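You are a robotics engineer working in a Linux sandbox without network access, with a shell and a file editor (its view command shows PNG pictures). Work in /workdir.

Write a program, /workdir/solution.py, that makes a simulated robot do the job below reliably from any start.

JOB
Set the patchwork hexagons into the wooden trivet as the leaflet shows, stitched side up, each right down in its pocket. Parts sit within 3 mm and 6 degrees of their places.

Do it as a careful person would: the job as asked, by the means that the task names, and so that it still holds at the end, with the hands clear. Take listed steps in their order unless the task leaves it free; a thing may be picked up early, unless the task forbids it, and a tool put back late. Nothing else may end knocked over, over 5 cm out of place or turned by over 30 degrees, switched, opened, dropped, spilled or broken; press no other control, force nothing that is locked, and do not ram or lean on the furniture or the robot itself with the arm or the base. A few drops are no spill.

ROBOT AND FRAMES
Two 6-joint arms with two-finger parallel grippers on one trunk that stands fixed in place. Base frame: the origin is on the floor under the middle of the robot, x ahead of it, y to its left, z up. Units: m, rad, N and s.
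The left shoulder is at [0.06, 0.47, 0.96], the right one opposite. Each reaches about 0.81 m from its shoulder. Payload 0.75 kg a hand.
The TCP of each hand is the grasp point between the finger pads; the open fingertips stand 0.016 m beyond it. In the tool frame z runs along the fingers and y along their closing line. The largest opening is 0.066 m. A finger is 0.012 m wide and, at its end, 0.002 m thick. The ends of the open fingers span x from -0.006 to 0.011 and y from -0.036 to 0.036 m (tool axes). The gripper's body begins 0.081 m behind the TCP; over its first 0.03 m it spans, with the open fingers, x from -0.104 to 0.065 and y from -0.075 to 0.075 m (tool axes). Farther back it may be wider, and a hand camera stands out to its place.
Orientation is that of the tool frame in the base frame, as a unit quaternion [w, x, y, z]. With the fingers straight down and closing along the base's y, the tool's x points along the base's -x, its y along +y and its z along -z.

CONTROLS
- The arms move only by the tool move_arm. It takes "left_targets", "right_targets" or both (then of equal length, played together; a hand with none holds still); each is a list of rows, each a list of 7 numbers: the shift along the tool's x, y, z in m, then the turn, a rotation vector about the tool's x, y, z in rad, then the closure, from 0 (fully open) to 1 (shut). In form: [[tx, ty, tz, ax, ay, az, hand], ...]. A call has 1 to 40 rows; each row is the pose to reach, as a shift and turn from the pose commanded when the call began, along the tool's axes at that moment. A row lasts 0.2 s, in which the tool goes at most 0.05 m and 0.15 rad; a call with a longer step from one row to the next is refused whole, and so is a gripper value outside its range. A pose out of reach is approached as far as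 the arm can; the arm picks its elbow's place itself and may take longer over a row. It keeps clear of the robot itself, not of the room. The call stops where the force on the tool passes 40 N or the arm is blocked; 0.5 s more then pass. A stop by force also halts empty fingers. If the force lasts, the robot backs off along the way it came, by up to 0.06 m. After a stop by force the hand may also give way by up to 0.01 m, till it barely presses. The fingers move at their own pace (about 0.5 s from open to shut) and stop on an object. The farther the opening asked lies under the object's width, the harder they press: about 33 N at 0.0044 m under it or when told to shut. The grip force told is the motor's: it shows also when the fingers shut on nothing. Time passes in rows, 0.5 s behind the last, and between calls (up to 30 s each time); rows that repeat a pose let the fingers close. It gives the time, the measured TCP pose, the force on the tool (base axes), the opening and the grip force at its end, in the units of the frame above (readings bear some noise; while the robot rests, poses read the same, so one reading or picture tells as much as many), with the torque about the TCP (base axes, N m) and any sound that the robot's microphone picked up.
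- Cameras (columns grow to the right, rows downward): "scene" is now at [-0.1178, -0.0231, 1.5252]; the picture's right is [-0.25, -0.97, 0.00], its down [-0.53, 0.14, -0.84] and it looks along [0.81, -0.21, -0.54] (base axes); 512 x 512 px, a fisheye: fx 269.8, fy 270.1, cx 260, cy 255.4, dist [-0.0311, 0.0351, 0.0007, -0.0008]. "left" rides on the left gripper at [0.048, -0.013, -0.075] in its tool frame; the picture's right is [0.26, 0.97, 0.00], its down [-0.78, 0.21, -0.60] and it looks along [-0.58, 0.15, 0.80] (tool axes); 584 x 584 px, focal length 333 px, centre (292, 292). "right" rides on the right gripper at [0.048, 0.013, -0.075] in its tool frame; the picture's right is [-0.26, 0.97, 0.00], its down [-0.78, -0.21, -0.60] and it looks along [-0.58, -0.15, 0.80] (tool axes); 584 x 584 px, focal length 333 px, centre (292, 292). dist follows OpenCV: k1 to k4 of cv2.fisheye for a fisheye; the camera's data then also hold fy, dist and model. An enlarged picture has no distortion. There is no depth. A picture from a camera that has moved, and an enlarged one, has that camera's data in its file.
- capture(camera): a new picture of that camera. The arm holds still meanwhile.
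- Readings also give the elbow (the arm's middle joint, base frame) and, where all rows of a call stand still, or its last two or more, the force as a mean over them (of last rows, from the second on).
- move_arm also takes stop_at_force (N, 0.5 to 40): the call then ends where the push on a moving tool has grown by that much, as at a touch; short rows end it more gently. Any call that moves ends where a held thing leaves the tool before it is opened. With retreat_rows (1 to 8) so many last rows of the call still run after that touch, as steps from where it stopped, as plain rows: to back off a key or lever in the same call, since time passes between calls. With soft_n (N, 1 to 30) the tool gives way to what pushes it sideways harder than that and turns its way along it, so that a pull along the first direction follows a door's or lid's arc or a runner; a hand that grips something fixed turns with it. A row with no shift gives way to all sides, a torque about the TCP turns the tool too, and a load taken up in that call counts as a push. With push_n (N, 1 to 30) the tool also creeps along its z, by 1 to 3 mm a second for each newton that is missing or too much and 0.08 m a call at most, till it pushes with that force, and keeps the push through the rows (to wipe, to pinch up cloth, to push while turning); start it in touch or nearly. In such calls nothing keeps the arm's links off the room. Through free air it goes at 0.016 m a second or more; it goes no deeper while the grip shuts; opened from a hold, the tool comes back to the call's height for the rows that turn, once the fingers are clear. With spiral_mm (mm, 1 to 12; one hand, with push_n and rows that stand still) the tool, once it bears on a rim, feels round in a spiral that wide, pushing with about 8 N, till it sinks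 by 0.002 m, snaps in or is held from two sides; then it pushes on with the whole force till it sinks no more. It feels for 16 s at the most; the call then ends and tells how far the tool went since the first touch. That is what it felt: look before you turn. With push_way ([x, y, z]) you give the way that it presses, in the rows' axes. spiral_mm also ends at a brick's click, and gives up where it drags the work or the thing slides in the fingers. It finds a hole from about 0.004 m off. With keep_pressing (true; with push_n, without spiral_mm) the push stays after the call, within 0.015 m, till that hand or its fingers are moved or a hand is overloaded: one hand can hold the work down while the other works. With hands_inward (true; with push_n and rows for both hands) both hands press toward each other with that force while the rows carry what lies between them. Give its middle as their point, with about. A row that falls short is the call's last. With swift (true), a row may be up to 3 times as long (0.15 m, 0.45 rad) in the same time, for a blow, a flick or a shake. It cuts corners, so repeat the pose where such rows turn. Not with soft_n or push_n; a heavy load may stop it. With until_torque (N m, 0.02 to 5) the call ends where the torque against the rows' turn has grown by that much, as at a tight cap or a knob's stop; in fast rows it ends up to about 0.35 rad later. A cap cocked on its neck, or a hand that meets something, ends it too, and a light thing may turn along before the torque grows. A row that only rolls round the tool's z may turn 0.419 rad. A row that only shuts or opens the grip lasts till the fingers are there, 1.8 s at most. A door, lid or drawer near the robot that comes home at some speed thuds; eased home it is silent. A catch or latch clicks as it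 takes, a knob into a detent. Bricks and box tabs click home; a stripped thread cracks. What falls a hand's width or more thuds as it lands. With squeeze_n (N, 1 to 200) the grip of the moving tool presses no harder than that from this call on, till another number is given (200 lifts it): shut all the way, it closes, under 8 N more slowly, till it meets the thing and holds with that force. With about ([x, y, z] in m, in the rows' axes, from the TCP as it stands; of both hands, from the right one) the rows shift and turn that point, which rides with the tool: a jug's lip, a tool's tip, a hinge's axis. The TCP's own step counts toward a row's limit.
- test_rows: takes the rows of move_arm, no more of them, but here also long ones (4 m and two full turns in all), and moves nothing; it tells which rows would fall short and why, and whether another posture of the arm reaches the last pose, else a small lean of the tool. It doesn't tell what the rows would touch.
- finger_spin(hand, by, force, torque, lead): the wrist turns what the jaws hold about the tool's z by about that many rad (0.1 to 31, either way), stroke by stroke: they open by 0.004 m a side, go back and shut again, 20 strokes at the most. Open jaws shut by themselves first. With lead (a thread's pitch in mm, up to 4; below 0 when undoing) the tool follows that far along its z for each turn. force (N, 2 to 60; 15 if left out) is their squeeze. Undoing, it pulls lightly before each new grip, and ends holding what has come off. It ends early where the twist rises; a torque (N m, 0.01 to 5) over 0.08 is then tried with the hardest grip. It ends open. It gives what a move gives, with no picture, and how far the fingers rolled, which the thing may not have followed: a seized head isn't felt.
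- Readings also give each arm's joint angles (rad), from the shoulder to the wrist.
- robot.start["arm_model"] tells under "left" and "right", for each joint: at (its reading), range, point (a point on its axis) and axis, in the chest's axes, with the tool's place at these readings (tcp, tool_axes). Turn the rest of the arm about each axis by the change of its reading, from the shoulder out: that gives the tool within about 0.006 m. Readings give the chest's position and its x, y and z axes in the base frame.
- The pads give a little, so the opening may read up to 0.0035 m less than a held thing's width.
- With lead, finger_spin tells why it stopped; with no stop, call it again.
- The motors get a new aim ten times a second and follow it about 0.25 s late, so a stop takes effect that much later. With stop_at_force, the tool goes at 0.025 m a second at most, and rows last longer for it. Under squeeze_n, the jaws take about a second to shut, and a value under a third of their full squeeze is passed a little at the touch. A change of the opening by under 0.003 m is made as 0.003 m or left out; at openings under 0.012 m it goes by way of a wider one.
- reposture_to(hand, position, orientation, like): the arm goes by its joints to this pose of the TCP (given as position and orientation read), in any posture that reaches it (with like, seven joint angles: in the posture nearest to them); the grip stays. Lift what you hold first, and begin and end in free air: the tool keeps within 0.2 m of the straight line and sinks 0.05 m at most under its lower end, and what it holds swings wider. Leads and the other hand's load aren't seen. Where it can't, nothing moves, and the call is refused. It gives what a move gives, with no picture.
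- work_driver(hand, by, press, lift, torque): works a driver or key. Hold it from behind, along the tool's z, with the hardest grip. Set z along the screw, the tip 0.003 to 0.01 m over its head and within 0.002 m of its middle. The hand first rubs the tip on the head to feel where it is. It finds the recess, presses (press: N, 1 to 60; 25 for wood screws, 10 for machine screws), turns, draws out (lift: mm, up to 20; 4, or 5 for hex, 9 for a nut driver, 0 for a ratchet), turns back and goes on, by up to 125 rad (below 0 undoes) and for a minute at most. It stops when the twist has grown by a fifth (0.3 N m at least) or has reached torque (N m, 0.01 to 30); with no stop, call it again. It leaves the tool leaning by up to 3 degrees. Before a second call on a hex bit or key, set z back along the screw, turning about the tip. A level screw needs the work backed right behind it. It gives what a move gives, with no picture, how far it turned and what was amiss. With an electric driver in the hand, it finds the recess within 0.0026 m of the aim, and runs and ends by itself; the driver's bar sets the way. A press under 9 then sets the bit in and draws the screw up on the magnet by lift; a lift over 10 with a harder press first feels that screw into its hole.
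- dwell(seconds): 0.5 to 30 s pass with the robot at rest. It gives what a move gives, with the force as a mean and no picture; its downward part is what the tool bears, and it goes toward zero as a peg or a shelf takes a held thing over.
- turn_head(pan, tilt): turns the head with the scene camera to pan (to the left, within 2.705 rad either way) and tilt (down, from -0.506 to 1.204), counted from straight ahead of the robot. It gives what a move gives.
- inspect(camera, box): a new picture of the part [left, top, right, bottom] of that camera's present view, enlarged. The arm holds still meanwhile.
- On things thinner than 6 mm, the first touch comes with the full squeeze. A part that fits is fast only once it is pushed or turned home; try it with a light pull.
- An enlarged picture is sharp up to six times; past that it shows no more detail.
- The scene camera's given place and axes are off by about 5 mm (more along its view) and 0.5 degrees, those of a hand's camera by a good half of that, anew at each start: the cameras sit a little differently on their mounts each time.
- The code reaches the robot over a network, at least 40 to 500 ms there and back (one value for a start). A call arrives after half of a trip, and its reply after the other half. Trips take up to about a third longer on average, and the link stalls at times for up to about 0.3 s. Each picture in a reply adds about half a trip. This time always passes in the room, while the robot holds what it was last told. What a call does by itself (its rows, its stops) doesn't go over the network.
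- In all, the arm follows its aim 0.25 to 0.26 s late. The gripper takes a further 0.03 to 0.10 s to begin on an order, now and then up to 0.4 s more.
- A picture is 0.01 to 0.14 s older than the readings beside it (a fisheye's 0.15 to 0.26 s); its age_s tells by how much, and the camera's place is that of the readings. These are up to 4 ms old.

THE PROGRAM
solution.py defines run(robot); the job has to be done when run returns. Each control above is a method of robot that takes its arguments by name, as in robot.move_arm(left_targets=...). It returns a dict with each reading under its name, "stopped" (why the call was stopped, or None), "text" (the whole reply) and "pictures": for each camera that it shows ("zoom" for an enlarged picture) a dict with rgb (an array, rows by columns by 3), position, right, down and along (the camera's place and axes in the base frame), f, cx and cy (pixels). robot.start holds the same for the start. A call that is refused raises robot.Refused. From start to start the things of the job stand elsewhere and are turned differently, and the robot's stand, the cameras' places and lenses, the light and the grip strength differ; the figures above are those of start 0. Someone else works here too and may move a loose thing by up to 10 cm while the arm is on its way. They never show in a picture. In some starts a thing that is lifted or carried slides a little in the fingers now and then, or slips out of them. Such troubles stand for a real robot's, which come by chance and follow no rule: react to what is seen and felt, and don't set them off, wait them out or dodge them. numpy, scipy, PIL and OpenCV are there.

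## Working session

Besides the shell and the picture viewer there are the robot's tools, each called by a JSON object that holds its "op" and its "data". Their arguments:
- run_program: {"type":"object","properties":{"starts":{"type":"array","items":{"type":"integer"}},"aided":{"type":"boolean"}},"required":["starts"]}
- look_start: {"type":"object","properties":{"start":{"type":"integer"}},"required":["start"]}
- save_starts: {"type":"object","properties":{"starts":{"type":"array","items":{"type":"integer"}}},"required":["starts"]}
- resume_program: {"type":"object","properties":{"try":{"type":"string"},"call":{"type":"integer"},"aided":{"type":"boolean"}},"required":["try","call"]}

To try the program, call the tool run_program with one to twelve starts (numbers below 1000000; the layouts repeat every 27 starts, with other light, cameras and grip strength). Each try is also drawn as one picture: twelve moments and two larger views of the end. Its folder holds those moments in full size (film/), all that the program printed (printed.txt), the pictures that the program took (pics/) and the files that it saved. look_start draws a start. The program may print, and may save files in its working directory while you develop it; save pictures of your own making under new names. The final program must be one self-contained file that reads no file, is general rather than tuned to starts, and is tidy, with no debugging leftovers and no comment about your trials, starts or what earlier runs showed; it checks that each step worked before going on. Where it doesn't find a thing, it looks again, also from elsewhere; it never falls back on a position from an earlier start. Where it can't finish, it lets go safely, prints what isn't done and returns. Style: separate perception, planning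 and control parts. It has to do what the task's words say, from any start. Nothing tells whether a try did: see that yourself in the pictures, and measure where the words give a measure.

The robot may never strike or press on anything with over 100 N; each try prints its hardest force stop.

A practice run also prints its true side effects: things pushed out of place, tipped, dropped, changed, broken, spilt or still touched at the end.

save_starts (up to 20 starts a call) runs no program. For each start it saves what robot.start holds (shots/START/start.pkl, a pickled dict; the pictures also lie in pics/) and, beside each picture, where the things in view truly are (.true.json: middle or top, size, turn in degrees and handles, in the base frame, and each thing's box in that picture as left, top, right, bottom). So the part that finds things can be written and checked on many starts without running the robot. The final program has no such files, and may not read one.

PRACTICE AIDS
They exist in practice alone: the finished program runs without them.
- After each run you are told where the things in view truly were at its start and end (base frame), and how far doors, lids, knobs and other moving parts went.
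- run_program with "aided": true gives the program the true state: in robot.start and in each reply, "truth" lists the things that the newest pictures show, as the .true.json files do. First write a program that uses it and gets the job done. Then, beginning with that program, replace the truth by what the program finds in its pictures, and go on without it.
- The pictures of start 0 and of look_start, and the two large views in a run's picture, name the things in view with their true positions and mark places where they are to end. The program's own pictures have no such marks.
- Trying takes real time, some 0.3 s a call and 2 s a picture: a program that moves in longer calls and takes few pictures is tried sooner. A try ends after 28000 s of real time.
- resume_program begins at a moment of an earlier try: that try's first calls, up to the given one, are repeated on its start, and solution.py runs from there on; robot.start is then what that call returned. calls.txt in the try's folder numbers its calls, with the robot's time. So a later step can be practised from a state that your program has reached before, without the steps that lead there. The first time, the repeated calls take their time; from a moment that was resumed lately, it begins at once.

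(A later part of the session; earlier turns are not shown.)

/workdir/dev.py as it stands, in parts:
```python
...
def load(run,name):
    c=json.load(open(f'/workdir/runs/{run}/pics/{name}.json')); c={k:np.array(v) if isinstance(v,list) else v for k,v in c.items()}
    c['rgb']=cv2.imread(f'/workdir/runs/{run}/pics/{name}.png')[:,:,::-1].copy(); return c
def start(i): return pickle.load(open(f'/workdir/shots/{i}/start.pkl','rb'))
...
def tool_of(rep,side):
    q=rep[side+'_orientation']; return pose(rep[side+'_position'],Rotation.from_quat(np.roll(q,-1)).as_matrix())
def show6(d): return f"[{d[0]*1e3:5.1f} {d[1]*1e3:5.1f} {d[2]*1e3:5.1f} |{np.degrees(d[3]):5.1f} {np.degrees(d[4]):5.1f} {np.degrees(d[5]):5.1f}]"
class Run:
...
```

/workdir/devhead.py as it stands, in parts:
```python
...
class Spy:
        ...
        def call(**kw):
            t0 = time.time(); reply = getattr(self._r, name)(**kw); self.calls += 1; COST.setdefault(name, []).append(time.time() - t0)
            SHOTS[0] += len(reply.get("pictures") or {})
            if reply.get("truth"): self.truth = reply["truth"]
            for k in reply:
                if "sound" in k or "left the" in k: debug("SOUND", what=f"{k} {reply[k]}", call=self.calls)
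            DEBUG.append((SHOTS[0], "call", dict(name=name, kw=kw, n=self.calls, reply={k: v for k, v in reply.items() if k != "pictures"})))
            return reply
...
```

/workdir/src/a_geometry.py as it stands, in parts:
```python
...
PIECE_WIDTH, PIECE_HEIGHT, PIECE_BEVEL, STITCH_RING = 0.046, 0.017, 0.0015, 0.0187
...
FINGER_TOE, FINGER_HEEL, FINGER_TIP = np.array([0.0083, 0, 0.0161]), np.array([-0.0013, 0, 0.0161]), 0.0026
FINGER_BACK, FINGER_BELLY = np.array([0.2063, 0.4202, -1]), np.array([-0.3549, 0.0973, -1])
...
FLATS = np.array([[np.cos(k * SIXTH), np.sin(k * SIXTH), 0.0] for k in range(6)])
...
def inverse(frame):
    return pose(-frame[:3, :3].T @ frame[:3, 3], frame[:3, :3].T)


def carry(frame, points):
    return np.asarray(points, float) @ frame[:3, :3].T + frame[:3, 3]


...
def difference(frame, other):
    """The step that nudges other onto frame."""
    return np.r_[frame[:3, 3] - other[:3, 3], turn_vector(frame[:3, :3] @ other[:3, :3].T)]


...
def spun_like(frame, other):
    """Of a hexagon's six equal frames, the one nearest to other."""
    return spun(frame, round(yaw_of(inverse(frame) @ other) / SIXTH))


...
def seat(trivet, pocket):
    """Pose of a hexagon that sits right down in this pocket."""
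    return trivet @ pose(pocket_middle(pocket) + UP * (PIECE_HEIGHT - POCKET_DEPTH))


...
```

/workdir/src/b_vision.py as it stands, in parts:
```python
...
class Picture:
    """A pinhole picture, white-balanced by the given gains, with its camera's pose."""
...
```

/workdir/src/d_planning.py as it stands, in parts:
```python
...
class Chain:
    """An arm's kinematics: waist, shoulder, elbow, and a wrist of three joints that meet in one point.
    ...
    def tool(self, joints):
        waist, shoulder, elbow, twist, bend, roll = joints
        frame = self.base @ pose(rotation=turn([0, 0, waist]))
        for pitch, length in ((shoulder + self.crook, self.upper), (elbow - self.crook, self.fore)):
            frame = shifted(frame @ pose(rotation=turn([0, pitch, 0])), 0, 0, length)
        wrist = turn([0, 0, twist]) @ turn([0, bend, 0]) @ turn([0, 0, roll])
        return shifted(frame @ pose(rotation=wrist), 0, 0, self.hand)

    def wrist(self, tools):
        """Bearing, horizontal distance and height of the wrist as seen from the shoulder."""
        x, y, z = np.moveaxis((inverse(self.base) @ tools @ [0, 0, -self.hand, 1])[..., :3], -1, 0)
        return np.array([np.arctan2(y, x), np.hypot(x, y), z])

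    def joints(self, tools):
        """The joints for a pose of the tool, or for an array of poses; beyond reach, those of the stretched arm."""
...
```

```bash
cd /workdir && grep -v '^$' runs/010_start0/printed.txt | grep 'ASKEW\|STOP\|SOUND\|NOPIECE\|PLAN' | cut -c1-130 | sed 's/  */ /g'; grep -h 'STOP\|SOUND' runs/010_start{2,15}/printed.txt | cut -c1-200
```

```text
#2 PLAN side=left lean=28.0 pocket=(-0.5, 0) cost=0.01 at=[0.6 0.234 0.765] col=yellow
#10 PLAN side=left lean=33.0 pocket=(0.5, 0) cost=0.2976 at=[0.684 0.233 0.765] col=yellow
#17 PLAN side=right lean=37.0 pocket=(0, -1) cost=0.3892 at=[ 0.679 -0.14 0.765] col=red
#25 PLAN side=right lean=28.0 pocket=None cost=1.52 at=[ 0.554 -0.223 0.765] col=red
#29 PLAN side=left lean=28.0 pocket=(0, 1) cost=0.01 at=[ 0.418 -0.077 0.765] col=red
#38 PLAN side=left lean=28.0 pocket=(-1.5, 0) cost=0.0142 at=[0.516 0.234 0.765] col=pink
#45 PLAN side=right lean=33.0 pocket=None cost=2.1072 at=[ 0.691 -0.28 0.765] col=pink
#49 PLAN side=left lean=40.0 pocket=(1.5, 0) cost=0.5632 at=[ 0.417 -0.077 0.765] col=pink
#57 PLAN side=left lean=33.0 pocket=(-1, 1) cost=0.3551 at=[0.668 0.315 0.765] col=blue
#58 PLAN side=left lean=33.0 pocket=(-1, 1) cost=0.3551 at=[0.665 0.313 0.765] col=blue
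#59 PLAN side=left lean=33.0 pocket=(-1, 1) cost=0.3551 at=[0.66 0.314 0.765] col=blue
#67 PLAN side=right lean=33.0 pocket=(-1, -1) cost=0.3551 at=[ 0.43 -0.138 0.765] col=blue
#74 PLAN side=right lean=42.0 pocket=(1, -1) cost=0.5758 at=[ 0.513 -0.139 0.765] col=blue
#83 PLAN side=left lean=33.0 pocket=(1, 1) cost=1.3635 at=[0.426 0.249 0.765] col=blue
#90 PLAN side=right lean=28.0 pocket=(-0.5, -2) cost=0.01 at=[ 0.596 -0.138 0.765] col=green
#98 PLAN side=left lean=28.0 pocket=(0.5, 2) cost=0.0671 at=[0.559 0.319 0.765] col=green
#105 PLAN side=right lean=33.0 pocket=(0.5, -2) cost=0.3833 at=[ 0.471 -0.222 0.765] col=green
#112 PLAN side=left lean=28.0 pocket=(-0.5, 2) cost=0.4765 at=[0.473 0.368 0.765] col=green
#113 PLAN side=left lean=28.0 pocket=(-0.5, 2) cost=0.4529 at=[0.473 0.375 0.765] col=green
```

```bash
cd /workdir && export OMP_NUM_THREADS=1; python -c "import matplotlib; print(matplotlib.__version__)"; cat > lag1.py <<'E'
from dev import *
def records(name):
    R=Run(name); S=start(int(name.split('start')[1])%27); ch={s[0]:Chain(S,s) for s in('left','right')}
    out=[]; pre=None; call=None
    for n,t,d in R.D:
        if t=='pre': pre=d['_d']
        if t=='call' and d['name']=='move_arm': call=d
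        if t=='move' and pre is not None:
            rows=np.array(call['kw'].get('left_targets') or call['kw'].get('right_targets'))
            last=np.linalg.norm(rows[-1,:3]-(rows[-2,:3] if len(rows)>1 else 0))
            c=ch[d['side']]; q=d['_d']['q']
            out.append(dict(side=d['side'],q=q,lag=q-pre['aim'],way=pre['way'],moved=q-pre['before'],touch=pre['touching'],out=c.wrist(c.tool(q))[1],last=last,err=q-pre['want'],held=d['o']<0.048,n=n,rows=len(rows)))
    return out
if __name__=='__main__':
    names=sys.argv[1:]; W,H=300,260
    im=np.full((H*len(names)*2,W*6,3),255,np.uint8)
    for i,name in enumerate(names):
        for r in records(name):
            if r['touch']: continue
            row=2*i+(r['side']=='r')
            for j in range(6):
                x=int(j*W+(r['out']-0.25)/0.45*W); y=int(row*H+H*0.75-r['lag'][j]/0.07*H)
                col={1:(0,0,255),-1:(255,0,0),0:(150,150,150)}[int(r['way'][j])]
                cv2.circle(im,(x,y),3,col,-1 if r['last']<0.008 else 1)
        for row in(2*i,2*i+1):
            cv2.line(im,(0,int(row*H+H*.75)),(6*W,int(row*H+H*.75)),(0,0,0)); cv2.line(im,(0,row*H),(6*W,row*H),(0,150,0))
            cv2.line(im,(0,int(row*H+H*.75-H/7)),(6*W,int(row*H+H*.75-H/7)),(200,200,200))
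    for j in range(6): cv2.line(im,(j*W,0),(j*W,len(im)),(0,150,0))
    cv2.imwrite('my/a.png',im)
E
python lag1.py 010_start2 010_start0 010_start15
```

```text
Traceback (most recent call last):
  File "<string>", line 1, in <module>
    import matplotlib; print(matplotlib.__version__)
    ^^^^^^^^^^^^^^^^^
ModuleNotFoundError: No module named 'matplotlib'
```

View /workdir/my/a.png

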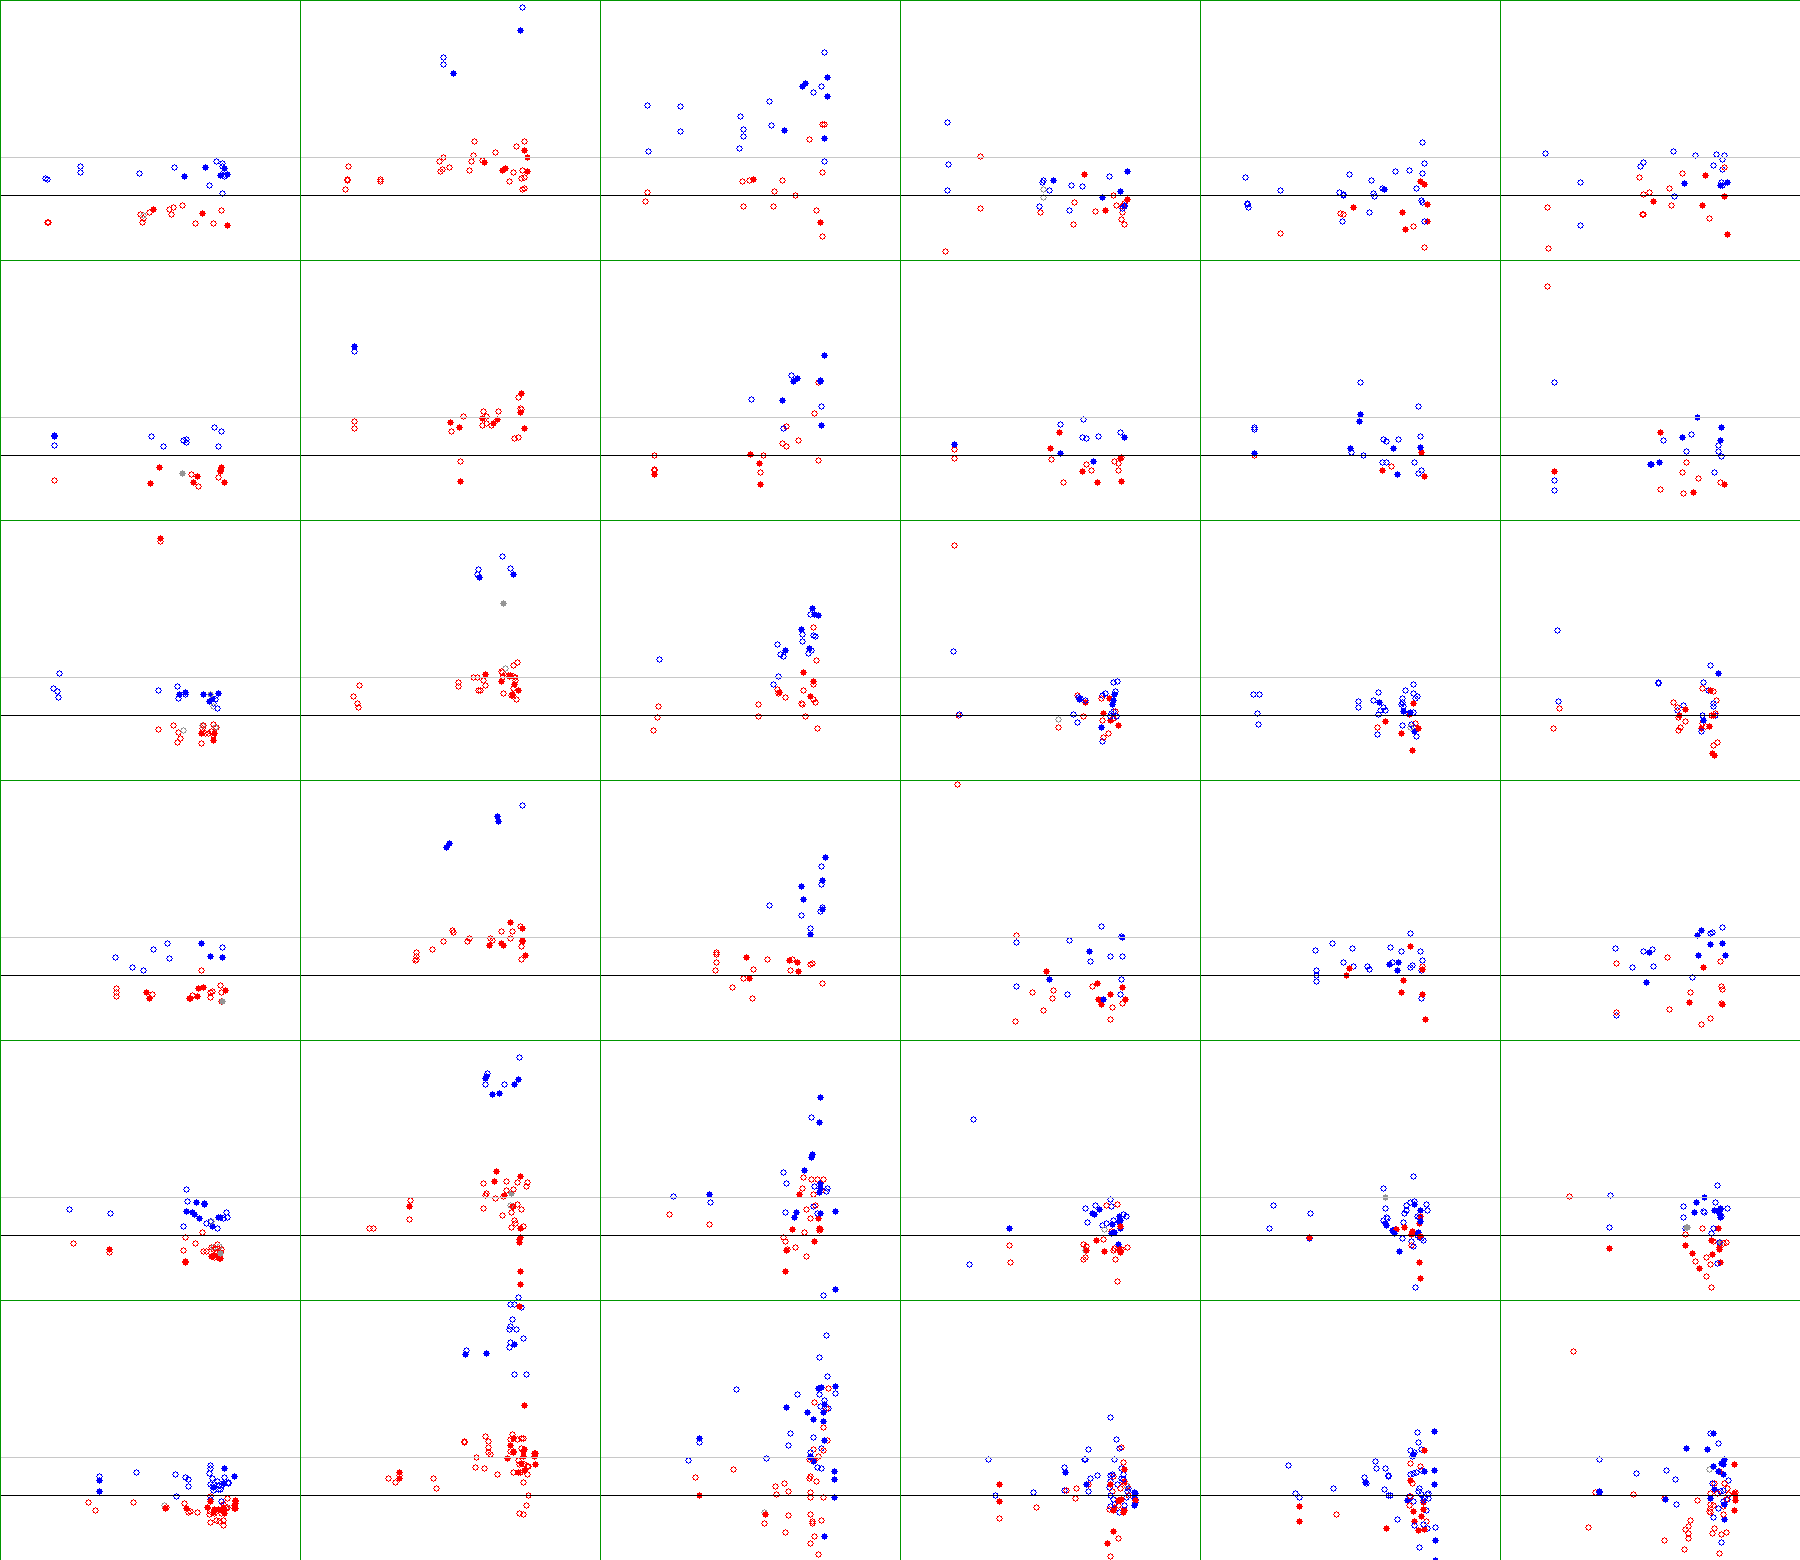

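```bash
cd /workdir && export OMP_NUM_THREADS=1; cat > fl.py <<'E'
from dev import *
def floor(hold,goal,others,opening=0.045):
    L=np.linspace(0,0.04,41)[:,None]
    half=np.vstack([FINGER_TOE+[0,FINGER_TIP,0]+L*FINGER_BACK,FINGER_HEEL+L*FINGER_BELLY,FINGER_HEEL+[0,FINGER_TIP,0]+L*[-0.3549,0.42,-1]])+[0,opening/2,0]
    own=np.vstack([half,half*[1,-1,1]]); pts=carry(goal@hold,own); out=[]
    for part in (slice(0,82),slice(82,123)):
        idx=np.r_[np.arange(123)[part],np.arange(123)[part]+123]
        h=-1
        for o in others:
            l=carry(inverse(o),pts[idx]); side=(l@FLATS.T).max(1)-PIECE_WIDTH/2
            top=-np.clip(side+PIECE_BEVEL,0,None)
            ok=side<0
            if ok.any(): h=max(h,(top-l[:,2])[ok].max())
        out.append(h)
    return np.array(out)*1e3
for name in sys.argv[1:]:
  R=Run(name); tool=None; pocket=None
  for n,t,d in R.D:
    if t=='PLAN': side=d['side']; pocket=d['pocket']
    if t=='call' and pocket is not None and side+'_position' in d['reply']: tool=tool_of(d['reply'],side)
    if t=='held' and len(d['_d'])>3 and pocket is not None: last=(n,d['_d'],tool)
    if t in('SEATED','ASKEW') and last:
        n,(cam,piece,col,tv,filled),tool_=last; hold=inverse(piece)@tool_; goal=spun_like(seat(tv,pocket),piece)
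        print(n,col,pocket,'lean',round(np.degrees(np.arccos(-hold[2,2]))),'heel',(carry(hold,FINGER_HEEL)*1e3).round(1),'floor',floor(hold,goal,[seat(tv,p) for p in filled]).round(1),'h',round(carry(inverse(goal),piece[:3,3])[2]*1e3,1)); last=None
    if t=='held' and n in(56,58,61,70,82) and '15' in name:
        n,(cam,piece,col,tv,filled),tool_=last; hold=inverse(piece)@tool_; goal=spun_like(seat(tv,pocket),piece)
        print(' *',n,col,pocket,'lean',round(np.degrees(np.arccos(-hold[2,2]))),'heel',(carry(hold,FINGER_HEEL)*1e3).round(1),'floor',floor(hold,goal,[seat(tv,p) for p in filled]).round(1),'h',round(carry(inverse(goal),piece[:3,3])[2]*1e3,1))
E
python fl.py 010_start15 010_start0 010_start2
```

```text
10 yellow (-0.5, 0) lean 30 heel [-0.1  1.6 -4.6] floor [-1000. -1000.] h 1.8
22 yellow (0.5, 0) lean 28 heel [ 0.1 -2.6 -7.8] floor [ -7.2 -12.3] h 0.9
29 red (0, -1) lean 33 heel [ 0.4 -2.1 -7.5] floor [-1000. -1000.] h 4.0
38 red (0, 1) lean 39 heel [ 0.2 -3.5 -8. ] floor [-1.5  3.8] h 3.4
46 pink (-1.5, 0) lean 22 heel [ -0.   -0.2 -10.5] floor [-1000. -1000.] h 4.0
 * 56 pink (1.5, 0) lean 44 heel [ -0.   -8.7 -11. ] floor [4.6 3.9] h 5.8
 * 58 pink (1.5, 0) lean 45 heel [ -0.1  -8.3 -11.7] floor [5.4 4.6] h 8.5
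 * 61 pink (1.5, 0) lean 45 heel [ -0.1  -8.2 -11.9] floor [5.5 4.7] h 7.3
 * 70 pink (1.5, 0) lean 47 heel [  0.2  -8.8 -10.5] floor [5.8 4.9] h 7.3
 * 82 pink (1.5, 0) lean 47 heel [  0.2  -8.8 -10.4] floor [5.5 4.7] h 7.2
103 pink (1.5, 0) lean 46 heel [  0.2 -10.2  -9.6] floor [4.9 4.6] h 6.4
112 pink (1.5, 0) lean 38 heel [ 0.4 -2.  -5.7] floor [-3.7 -7. ] h 2.3
134 blue (-1, 1) lean 32 heel [-0.2 -1.4 -7.1] floor [-4.8  2. ] h 1.8
141 blue (-1, -1) lean 33 heel [ 0.2 -2.3 -4.7] floor [-7.5 -0.6] h 4.2
148 blue (1, 1) lean 33 heel [-0.2 -2.7 -8.5] floor [-3.3  3.7] h 3.5
157 blue (1, 1) lean 36 heel [-0.1  1.1 -2.3] floor [-14.3  -5.4] h 4.4
164 blue (1, -1) lean 32 heel [ 0.2 -1.1 -7.4] floor [-4.4  2.4] h 3.4
171 green (0.5, -2) lean 28 heel [ 0.2 -1.4 -6.8] floor [-1000. -1000.] h 2.4
180 green (-0.5, 2) lean 26 heel [-0.1 -1.  -1.3] floor [-1000. -1000.] h 1.4
190 green (-0.5, -2) lean 27 heel [ 0.2 -0.4 -7. ] floor [-4.6  1.4] h 3.9
198 green (0.5, 2) lean 32 heel [-0.2 -1.4 -7.1] floor [-4.7  2.1] h 1.8
8 yellow (-0.5, 0) lean 28 heel [-0.  -1.4 -7.7] floor [-1000. -1000.] h 0.6
15 yellow (0.5, 0) lean 34 heel [-0.2  1.2 -4.1] floor [-10.  -15.5] h 2.6
23 red (0, -1) lean 41 heel [ 0.1 -2.7 -3.7] floor [-8.3 -0.2] h 3.7
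36 red (0, 1) lean 27 heel [-0.2 -1.7 -9.7] floor [-1000. -1000.] h 1.4
43 pink (-1.5, 0) lean 29 heel [ 0.  -0.5 -9. ] floor [-1000. -1000.] h 1.9
55 pink (1.5, 0) lean 39 heel [  0.1  -6.1 -11.4] floor [2.7 0.1] h 4.4
65 blue (-1, 1) lean 33 heel [-0.1 -0.6 -4.3] floor [-6.9 -0.2] h 1.7
72 blue (-1, -1) lean 32 heel [ 0.  -0.8 -6.7] floor [-3.8  2.6] h 2.6
81 blue (1, -1) lean 42 heel [ 0.2 -6.5 -8.3] floor [1.4 4.4] h 4.1
88 blue (1, 1) lean 33 heel [-0.2 -1.5 -6.9] floor [-4.6  2.3] h 3.8
96 green (-0.5, -2) lean 27 heel [-0.1 -1.7 -9.3] floor [-1000. -1000.] h 2.7
103 green (0.5, 2) lean 27 heel [-0.1 -2.5 -7. ] floor [-1000. -1000.] h 2.4
110 green (0.5, -2) lean 32 heel [ 0.2 -2.4 -8. ] floor [-3.4  3.4] h 4.2
118 green (-0.5, 2) lean 26 heel [ 0.  -2.8 -8.2] floor [-1.7  3.6] h 2.8
8 yellow (0.5, 0) lean 26 heel [-0.2 -1.9 -3.8] floor [-1000. -1000.] h 1.8
15 yellow (-0.5, 0) lean 28 heel [-0.1 -0.6 -9.3] floor [-1000. -1000.] h 2.7
22 red (0, -1) lean 30 heel [ 0.1 -4.6 -4.2] floor [-1000. -1000.] h 4.1
29 red (0, 1) lean 42 heel [ 0.2 -4.7 -6.8] floor [-1.4  2.7] h 3.6
36 pink (-1.5, 0) lean 28 heel [ 0.1 -1.3 -6.4] floor [-1000. -1000.] h 2.2
43 pink (1.5, 0) lean 35 heel [-0.2  0.5 -6. ] floor [ -7.9 -13.4] h 2.9
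51 blue (1, 1) lean 33 heel [-0.1  0.8 -7.7] floor [-4.9  2.2] h 2.4
59 blue (-1, 1) lean 33 heel [-0.2 -1.  -6.6] floor [-4.2  2.5] h 3.6
67 blue (-1, -1) lean 33 heel [ 0.1 -2.5 -8.9] floor [-2.4  4.3] h 3.6
75 blue (1, -1) lean 29 heel [ 0.  -1.4 -7.7] floor [-2.2  3.6] h 4.6
89 green (0.5, 2) lean 27 heel [-0.2 -1.9 -7. ] floor [-1000. -1000.] h 0.2
96 green (-0.5, -2) lean 29 heel [-0.2 -0.2 -8.4] floor [ -8.  -14.5] h 0.0
103 green (0.5, -2) lean 28 heel [ 0.3 -2.4 -8.8] floor [-2.   3.9] h 3.9
```

```bash
cd /workdir && for s in 2 0; do grep 'survey\|SEATED' runs/010_start$s/printed.txt | awk '/survey/{printf "%s%s %s | ", $3,$4,$5} /SEATED/{printf "%s%s ", substr($3,8),$4}'; echo; done; ls runs/010_start15/film; python - <<'E'
import cv2
im=cv2.imread('/workdir/runs/010_start15/film.png'); print(im.shape)
cv2.imwrite('/workdir/my/a.png',cv2.resize(im[740:890,230:420],None,fx=6,fy=6,interpolation=cv2.INTER_CUBIC))
E
```

```text
tv=[0.5010.058] yaw=0.5 | (0.5,0) tv=[0.50.057] yaw=0.5 | (-0.5,0) tv=[0.50.057] yaw=0.5 | (0,-1) tv=[0.50.057] yaw=0.5 | (0,1) tv=[0.5010.056] yaw=0.0 | (-1.5,0) tv=[0.5010.057] yaw=-0.0 | (1.5,0) tv=[0.5010.057] yaw=-0.0 | (1,1) tv=[0.5020.055] yaw=-0.3 | (-1,1) tv=[0.5050.055] yaw=-0.6 | (-1,-1) tv=[0.5080.056] yaw=0.0 | (1,-1) tv=[0.5090.057] yaw=0.4 | tv=[0.5090.057] yaw=0.4 | tv=[0.5090.057] yaw=0.4 | tv=[0.5090.057] yaw=0.4 | (0.5,2) tv=[0.5090.057] yaw=0.4 | (-0.5,-2) tv=[0.5090.058] yaw=0.2 | (0.5,-2) tv=[0.5070.058] yaw=-0.4 | tv=[0.5050.057] yaw=-0.3 | tv=[0.5110.058] yaw=-0.3 | tv=[0.5060.057] yaw=-0.3 | 
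tv=[0.5510.048] yaw=-0.5 | (-0.5,0) tv=[0.5510.047] yaw=-0.5 | (0.5,0) tv=[0.5510.047] yaw=-0.6 | (0,-1) tv=[0.5510.048] yaw=-0.4 | tv=[0.5510.048] yaw=-0.4 | (0,1) tv=[0.5520.047] yaw=-0.6 | (-1.5,0) tv=[0.5520.047] yaw=-0.6 | tv=[0.5520.047] yaw=-0.5 | (1.5,0) tv=[0.5520.047] yaw=-0.7 | (-1,1) tv=[0.5540.046] yaw=-0.9 | (-1,-1) tv=[0.5550.047] yaw=-0.6 | (1,-1) tv=[0.5580.05 ] | (1,1) tv=[0.5580.048] yaw=-0.3 | (-0.5,-2) tv=[0.5580.048] yaw=-0.2 | (0.5,2) tv=[0.5580.049] yaw=-0.3 | (0.5,-2) tv=[0.5570.05 ] | (-0.5,2) 
00_0s.png
01_32s.png
02_61s.png
03_97s.png
04_140s.png
05_177s.png
06_255s.png
07_322s.png
08_443s.png
09_608s.png
10_676s.png
11_765s.png
(1000, 1280, 3)
```

View /workdir/my/a.png

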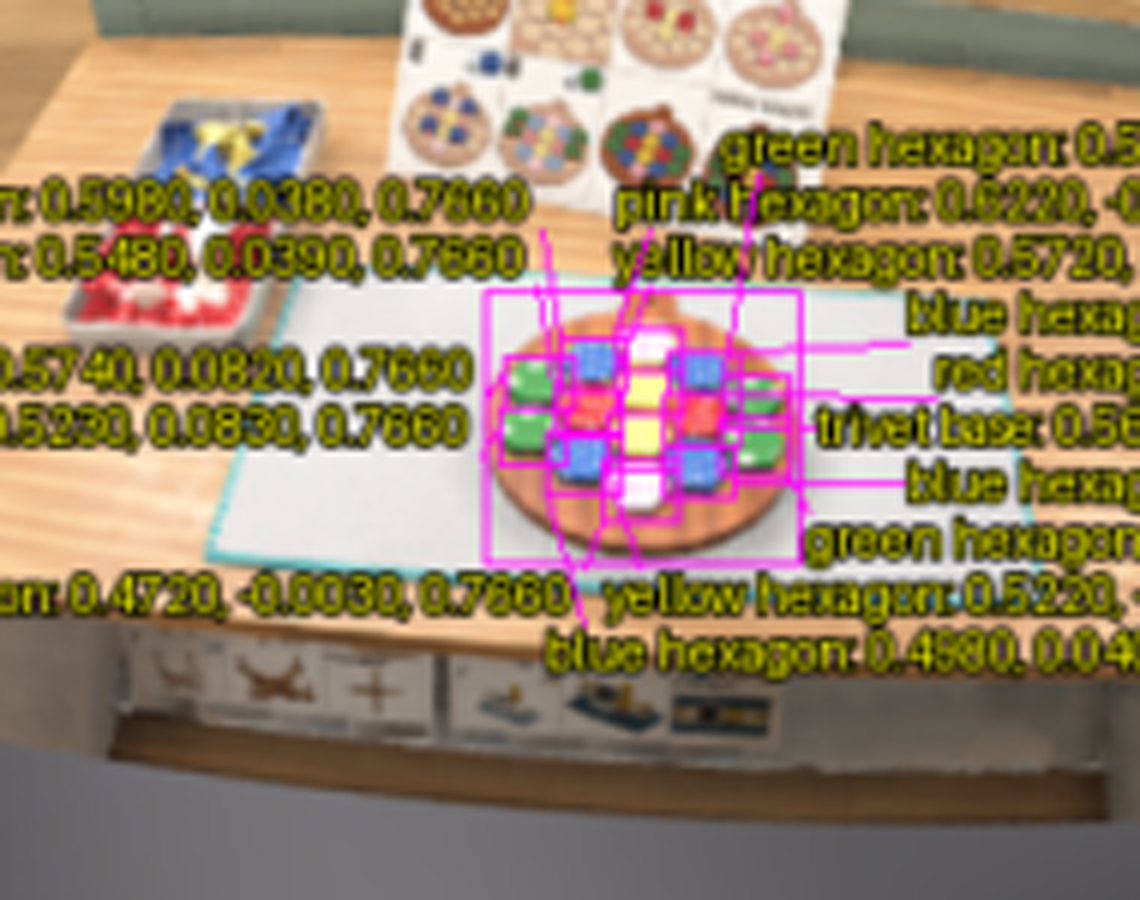

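```bash
cd /workdir && export OMP_NUM_THREADS=1; cat > sh.py <<'E'
from dev import *
for name in sys.argv[1:]:
  R=Run(name); hist=[]
  for n,t,d in R.D:
    if t=='PLAN': side=d['side']
    if t=='call': hist.append(d)
    if t=='shut':
        a,b=[tool_of(h['reply'],side) for h in hist[-2:]]
        rows=hist[-1]['kw'][side+'_targets']
        print(n,side[0],show6(difference(b,a)),'row',show6(np.array(rows[0][:6])),len(rows),np.round(hist[-2]['reply'][side+'_contact_force'],0),np.round(hist[-1]['reply'][side+'_contact_force'],0),round(hist[-1]['reply']['t']-hist[-2]['reply']['t'],1))
E
python sh.py 010_start0 010_start2
```

```text
4 l [ -0.7  -0.7   0.1 |  0.1   0.1  -0.1] row [  0.0  -0.0  -0.0 |  0.0  -0.0   0.0] 1 [ 7. -2. -2.] [ 7. -1.  0.] 1.6
12 l [  2.6   0.6   4.1 |  0.0  -0.2   0.1] row [  0.0   0.0   0.0 | -0.0   0.0  -0.0] 1 [-1. -1. -2.] [ 2. -1. -0.] 1.4
19 r [  1.9   0.8   4.5 |  0.1  -0.7   0.0] row [  0.0  -0.0  -0.0 |  0.0   0.0  -0.0] 1 [ 0.  0. -3.] [7. 5. 0.] 1.6
27 r [ -1.3   1.5  -1.3 | -0.1  -0.1   0.2] row [ -0.0   0.0   0.0 |  0.0  -0.0   0.0] 1 [ 1. -0.  2.] [-2. -0.  6.] 1.4
31 l [ -0.4   0.4  -2.1 | -0.2   0.0   0.1] row [  0.0   0.0   0.0 | -0.0  -0.0   0.0] 1 [ 0. -2.  2.] [ 3. -3.  5.] 1.4
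40 l [ -0.4   0.4  -1.8 | -0.2  -0.1   0.3] row [  0.0  -0.0   0.0 |  0.0   0.0   0.0] 1 [-0. -0.  1.] [ 0. -0.  2.] 1.4
47 r [ -0.4   0.0   0.2 | -0.1  -0.0  -0.0] row [ -0.0  -0.0  -0.0 | -0.0   0.0  -0.0] 1 [ 9.  1. -4.] [ 4.  1. -0.] 1.7
51 l [ -1.8   0.7  -3.5 |  0.0   0.5  -0.3] row [ -0.0   0.0   0.0 |  0.0  -0.0   0.0] 1 [ 0. -1.  2.] [-1.  2.  3.] 1.4
61 l [  3.7  -0.2   6.1 | -0.2  -0.6   0.5] row [  0.0   0.0  -0.0 | -0.0   0.0   0.0] 1 [-1.  1. -3.] [11. -0. -3.] 1.6
69 r [  0.0  -0.1  -1.0 |  0.4  -0.2  -0.4] row [ -0.0  -0.0   0.0 |  0.0  -0.0  -0.0] 1 [1. 1. 2.] [-0.  0.  4.] 1.6
76 r [  0.2  -0.3  -0.8 |  0.3   0.2  -0.0] row [  0.0   0.0   0.0 | -0.0   0.0  -0.0] 1 [0. 1. 2.] [0. 1. 3.] 1.4
85 l [ -0.5   0.1  -0.5 | -0.0  -0.1   0.1] row [  0.0  -0.0   0.0 |  0.0  -0.0   0.0] 1 [1. 0. 2.] [0. 0. 3.] 1.4
92 r [ -0.4  -0.5  -2.1 | -0.0  -0.2  -0.2] row [ -0.0   0.0   0.0 |  0.0  -0.0  -0.0] 1 [2. 1. 1.] [2. 1. 1.] 1.4
100 l [  0.7   0.2  -0.3 |  0.1   0.1   0.1] row [ -0.0   0.0   0.0 | -0.0   0.0  -0.0] 1 [-7.  1.  2.] [-5.  0.  3.] 1.4
107 r [ -0.1   0.1  -1.0 | -0.1  -0.3  -0.3] row [  0.0   0.0   0.0 | -0.0   0.0   0.0] 1 [0. 1. 3.] [1. 2. 2.] 1.4
115 l [ -2.0   1.2  -2.0 |  0.1   0.5   0.7] row [ -0.0   0.0   0.0 | -0.0  -0.0   0.0] 1 [1. 1. 1.] [-0.  0.  4.] 1.4
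4 l [  1.2   0.6   0.1 |  0.1   0.3   0.2] row [  0.0  -0.0   0.0 |  0.0   0.0  -0.0] 1 [-6.  0.  2.] [-6.  2.  2.] 1.5
12 l [  1.1  -1.1  -1.5 |  0.1  -0.3   0.1] row [  0.0   0.0   0.0 | -0.0   0.0   0.0] 1 [-10.   5.   2.] [ 6. -4.  3.] 1.7
19 r [ -1.6   1.1  -1.0 |  0.3   0.3   0.4] row [  0.0   0.0   0.0 | -0.0   0.0   0.0] 1 [3. 2. 1.] [-1. -0.  1.] 1.4
26 r [ -0.7   0.5  -0.3 | -0.0   0.2  -0.1] row [  0.0  -0.0  -0.0 |  0.0   0.0  -0.0] 1 [-2. -3.  2.] [-4. -4.  2.] 1.4
33 r [  0.5   1.6   0.6 |  0.1   0.0   0.2] row [  0.0  -0.0   0.0 |  0.0   0.0  -0.0] 1 [-6. -5.  2.] [-3. -3.  2.] 1.5
40 l [  1.3  -1.3   0.1 |  0.1  -0.5   0.0] row [  0.0   0.0   0.0 | -0.0   0.0   0.0] 1 [-3.  3.  2.] [-2.  3.  3.] 1.7
47 l [ -0.5   1.3  -1.2 |  0.3  -0.1   0.1] row [  0.0   0.0   0.0 | -0.0   0.0   0.0] 1 [ 1. -0.  0.] [-3.  1.  4.] 1.5
56 l [  0.2  -0.8  -0.3 | -0.2   0.1   0.1] row [  0.0  -0.0   0.0 |  0.0   0.0  -0.0] 1 [-3.  5.  3.] [-4.  5.  1.] 1.4
63 r [ -0.8   0.0  -1.0 |  0.0   0.0   0.0] row [  0.0   0.0   0.0 | -0.0   0.0   0.0] 1 [2. 1. 2.] [-1. -1.  3.] 1.4
71 l [  0.9  -1.2   0.1 | -0.1   0.3  -0.0] row [  0.0   0.0   0.0 | -0.0   0.0   0.0] 1 [-2.  2.  2.] [-3.  2.  3.] 1.4
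79 r [ -0.8  -1.8  -3.7 | -0.5  -0.3  -0.1] row [  0.0   0.0   0.0 | -0.0   0.0   0.0] 1 [2. 1. 0.] [-0. -0.  2.] 2.5
86 l [ -2.5   0.8  -1.3 |  0.0   0.2   0.0] row [  0.0  -0.0   0.0 |  0.0   0.0  -0.0] 1 [ 6. -2. -2.] [ 2. -0.  0.] 1.4
93 l [ -1.0   0.1  -1.9 |  0.1  -0.1  -0.2] row [  0.0  -0.0   0.0 |  0.0   0.0  -0.0] 1 [0. 0. 2.] [2. 0. 2.] 1.6
100 r [ -0.1  -1.2   0.5 | -0.2  -0.1  -0.1] row [  0.0   0.0   0.0 | -0.0   0.0   0.0] 1 [ 4.  3. -2.] [3. 1. 1.] 1.5
```

```bash
cd /workdir && export OMP_NUM_THREADS=1; cat > sh2.py <<'E'
from dev import *
for name in sys.argv[1:]:
  R=Run(name); prev=None; D=[]
  for n,t,d in R.D:
    if t=='call':
        if d['name']=='capture' and d['kw']['camera']!='scene':
            side=d['kw']['camera']
            if side+'_position' not in d['reply']: print(d['reply'].keys()); break
            a,b=[tool_of(h['reply'],side) for h in (prev,d)]
            D.append(np.r_[difference(b,a),d['reply']['t']-prev['reply']['t']])
        prev=d
  D=np.array(D); print(name,show6(np.abs(D).max(0)),show6(D.std(0)),D[:,6].mean())
  for n,t,d in R.D:
    if t=='call' and d['name']=='move_arm': print(d['reply']['text']); break
E
python sh2.py 010_start0 010_start2 010_start15 | cut -c1-200 | head -40
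```

```text
dict_keys(['stopped', 'text', 'taken'])Traceback (most recent call last):
  File "/workdir/sh2.py", line 12, in <module>
    D=np.array(D); print(name,show6(np.abs(D).max(0)),show6(D.std(0)),D[:,6].mean())
                                    ~~~~~~~~~~~~~^^^
    return umr_maximum(a, axis, None, out, keepdims, initial, where)
ValueError: zero-size array to reduction operation maximum which has no identity
```

```bash
cd /workdir && export OMP_NUM_THREADS=1; cat > sh2.py <<'E'
from dev import *
for name in sys.argv[1:]:
  R=Run(name); prev=None; D=[]; M={}
  for n,t,d in R.D:
    if t=='call':
        if d['name']=='capture' and d['kw']['camera']!='scene':
            side=d['kw']['camera']
            c=load(name,R.files[n-1]); m=inverse(tool_of(prev['reply'],side))@Picture(c).pose
            M.setdefault(side,[]).append(m); last=d
        if 'left_position' in d['reply']: prev=d
  for side in M:
    D=np.array([difference(m,M[side][0]) for m in M[side]]); print(name,side,show6(np.abs(D-np.median(D,0)).max(0)),show6(D.std(0)))
print(last['reply']['text'],last['reply']['taken'], c.keys(), c.get('age_s'))
for n,t,d in R.D:
    if t=='call' and d['name']=='move_arm': print(d['reply']['text']); break
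E
python sh2.py 010_start0 010_start2 010_start15 | cut -c1-200 | head -40
```

```text
010_start0 left [  1.2   1.4   0.9 |  0.2   0.1   0.1] [  0.6   0.5   0.4 |  0.1   0.0   0.0]
010_start0 right [  1.2   1.5   1.1 |  0.2   0.2   0.2] [  0.5   0.7   0.3 |  0.1   0.1   0.1]
010_start2 left [  0.7   1.6   0.6 |  0.2   0.1   0.1] [  0.3   0.8   0.2 |  0.1   0.1   0.0]
010_start2 right [  0.8   1.8   0.5 |  0.2   0.1   0.1] [  0.3   0.7   0.2 |  0.1   0.0   0.1]
010_start15 left [  1.4   2.3   1.8 |  0.2   0.3   0.7] [  0.6   0.5   0.5 |  0.1   0.1   0.1]
010_start15 right [  2.7   1.7   2.8 |  0.3   0.5   0.4] [  0.7   0.5   0.6 |  0.1   0.1   0.1]
taken  dict_keys(['position', 'right', 'down', 'along', 'f', 'cx', 'cy', 'age_s', 'rgb']) 0.049
t: 12.9
left_position: [0.5969, 0.1822, 0.7916]
left_orientation: [0.001, 0.968, 0.019, 0.252]
left_contact_force: [-3.3, 2.0, 2.1]
left_wrist_torque: [0.07, 0.07, -0.02]
left_opening: 0.0601
left_finger_force: 0.1
left_joint angles: [0.583, 0.85, 0.0, 1.236, -0.456, 0.674, -2.218]
left_elbow: [0.281, 0.324, 1.1131]
right_position: [0.2816, -0.5895, 1.0004]
right_orientation: [0.0, 0.249, 0.968, 0.0]
right_contact_force: [2.9, 0.0, 0.7]
right_wrist_torque: [0.01, 0.01, -0.05]
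right_opening: 0.066
right_finger_force: 0.0
right_joint angles: [-0.494, -0.332, 0.0, 2.114, 0.0, 1.361, 0.009]
right_elbow: [0.0241, -0.4501, 1.263]
left joints allow a turn about the tool's z of: [0.873, -5.236]
chest position: [0.0001, 0.0, 0.96]
chest axes: [[1.0, 0.0, 0.0], [0.0, 1.0, 0.0], [0.0, 0.0, 1.0]]
head pan, tilt: [0.068, 0.798]
```

```bash
cd /workdir && export OMP_NUM_THREADS=1; cat > sh3.py <<'E'
from dev import *
for name in sys.argv[1:]:
  R=Run(name); S=start(int(name.split('start')[1])%27); ch={s[0]:Chain(S,s) for s in('left','right')}
  O=[];E=[]
  for n,t,d in R.D:
    if t=='move':
        c=ch[d['side']]; O.append(d['_d']['q']-c.joints(d['_d']['tool'])); E.append(difference(c.tool(d['_d']['q']),d['_d']['tool']))
  O=np.array(O);E=np.array(E)
  print(name,'offset mean',O.mean(0),'sd',O.std(0),'max',np.abs(O).max(0)); print('  pose',show6(E.mean(0)),show6(E.std(0)),show6(np.abs(E).max(0)))
  print('  elbow min',min(d['_d']['q'][2] for n,t,d in R.D if t=='move'),c.crook,c.low,c.high)
E
python sh3.py 010_start0 010_start2 010_start15
```

```text
010_start0 offset mean [ 0.0002 -0.0001  0.0002 -0.0003 -0.0002  0.0003] sd [0.0007 0.0009 0.0015 0.0021 0.0016 0.0023] max [0.0019 0.0029 0.0055 0.0066 0.0045 0.0082]
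  pose [  0.0   0.1   0.1 | -0.0  -0.0   0.0] [  0.3   0.4   0.4 |  0.1   0.1   0.1] [  0.9   0.9   0.9 |  0.2   0.2   0.2]
  elbow min 0.62 0.1960498897539038 [-3.0543 -1.8151  0.286  -3.0543 -1.8326 -3.0543] [3.0543 1.2217 3.1067 3.0543 2.1991 3.0543]
010_start2 offset mean [ 0.0003 -0.0003  0.0008  0.0001 -0.0007 -0.0003] sd [0.0007 0.0011 0.0018 0.0019 0.0015 0.0022] max [0.002  0.0028 0.0064 0.0068 0.0047 0.0066]
  pose [  0.0   0.2   0.1 |  0.0  -0.0   0.0] [  0.4   0.3   0.4 |  0.1   0.1   0.1] [  0.9   0.9   1.2 |  0.2   0.2   0.2]
  elbow min 0.613 0.19594689790655803 [-3.0543 -1.8151  0.2859 -3.0543 -1.8326 -3.0543] [3.0543 1.2217 3.1067 3.0543 2.1991 3.0543]
010_start15 offset mean [-0.      0.0003 -0.0007 -0.0002  0.0001 -0.    ] sd [0.0007 0.0013 0.0025 0.0021 0.002  0.0023] max [0.0018 0.0078 0.0154 0.0081 0.0097 0.0085]
  pose [  0.2   0.0   0.1 | -0.0  -0.0   0.0] [  0.3   0.4   0.5 |  0.1   0.1   0.1] [  1.0   1.0   1.3 |  0.2   0.2   0.2]
  elbow min 0.288 0.19585879033681874 [-3.0543 -1.8151  0.2859 -3.0543 -1.8326 -3.0543] [3.0543 1.2217 3.1067 3.0543 2.1991 3.0543]
```

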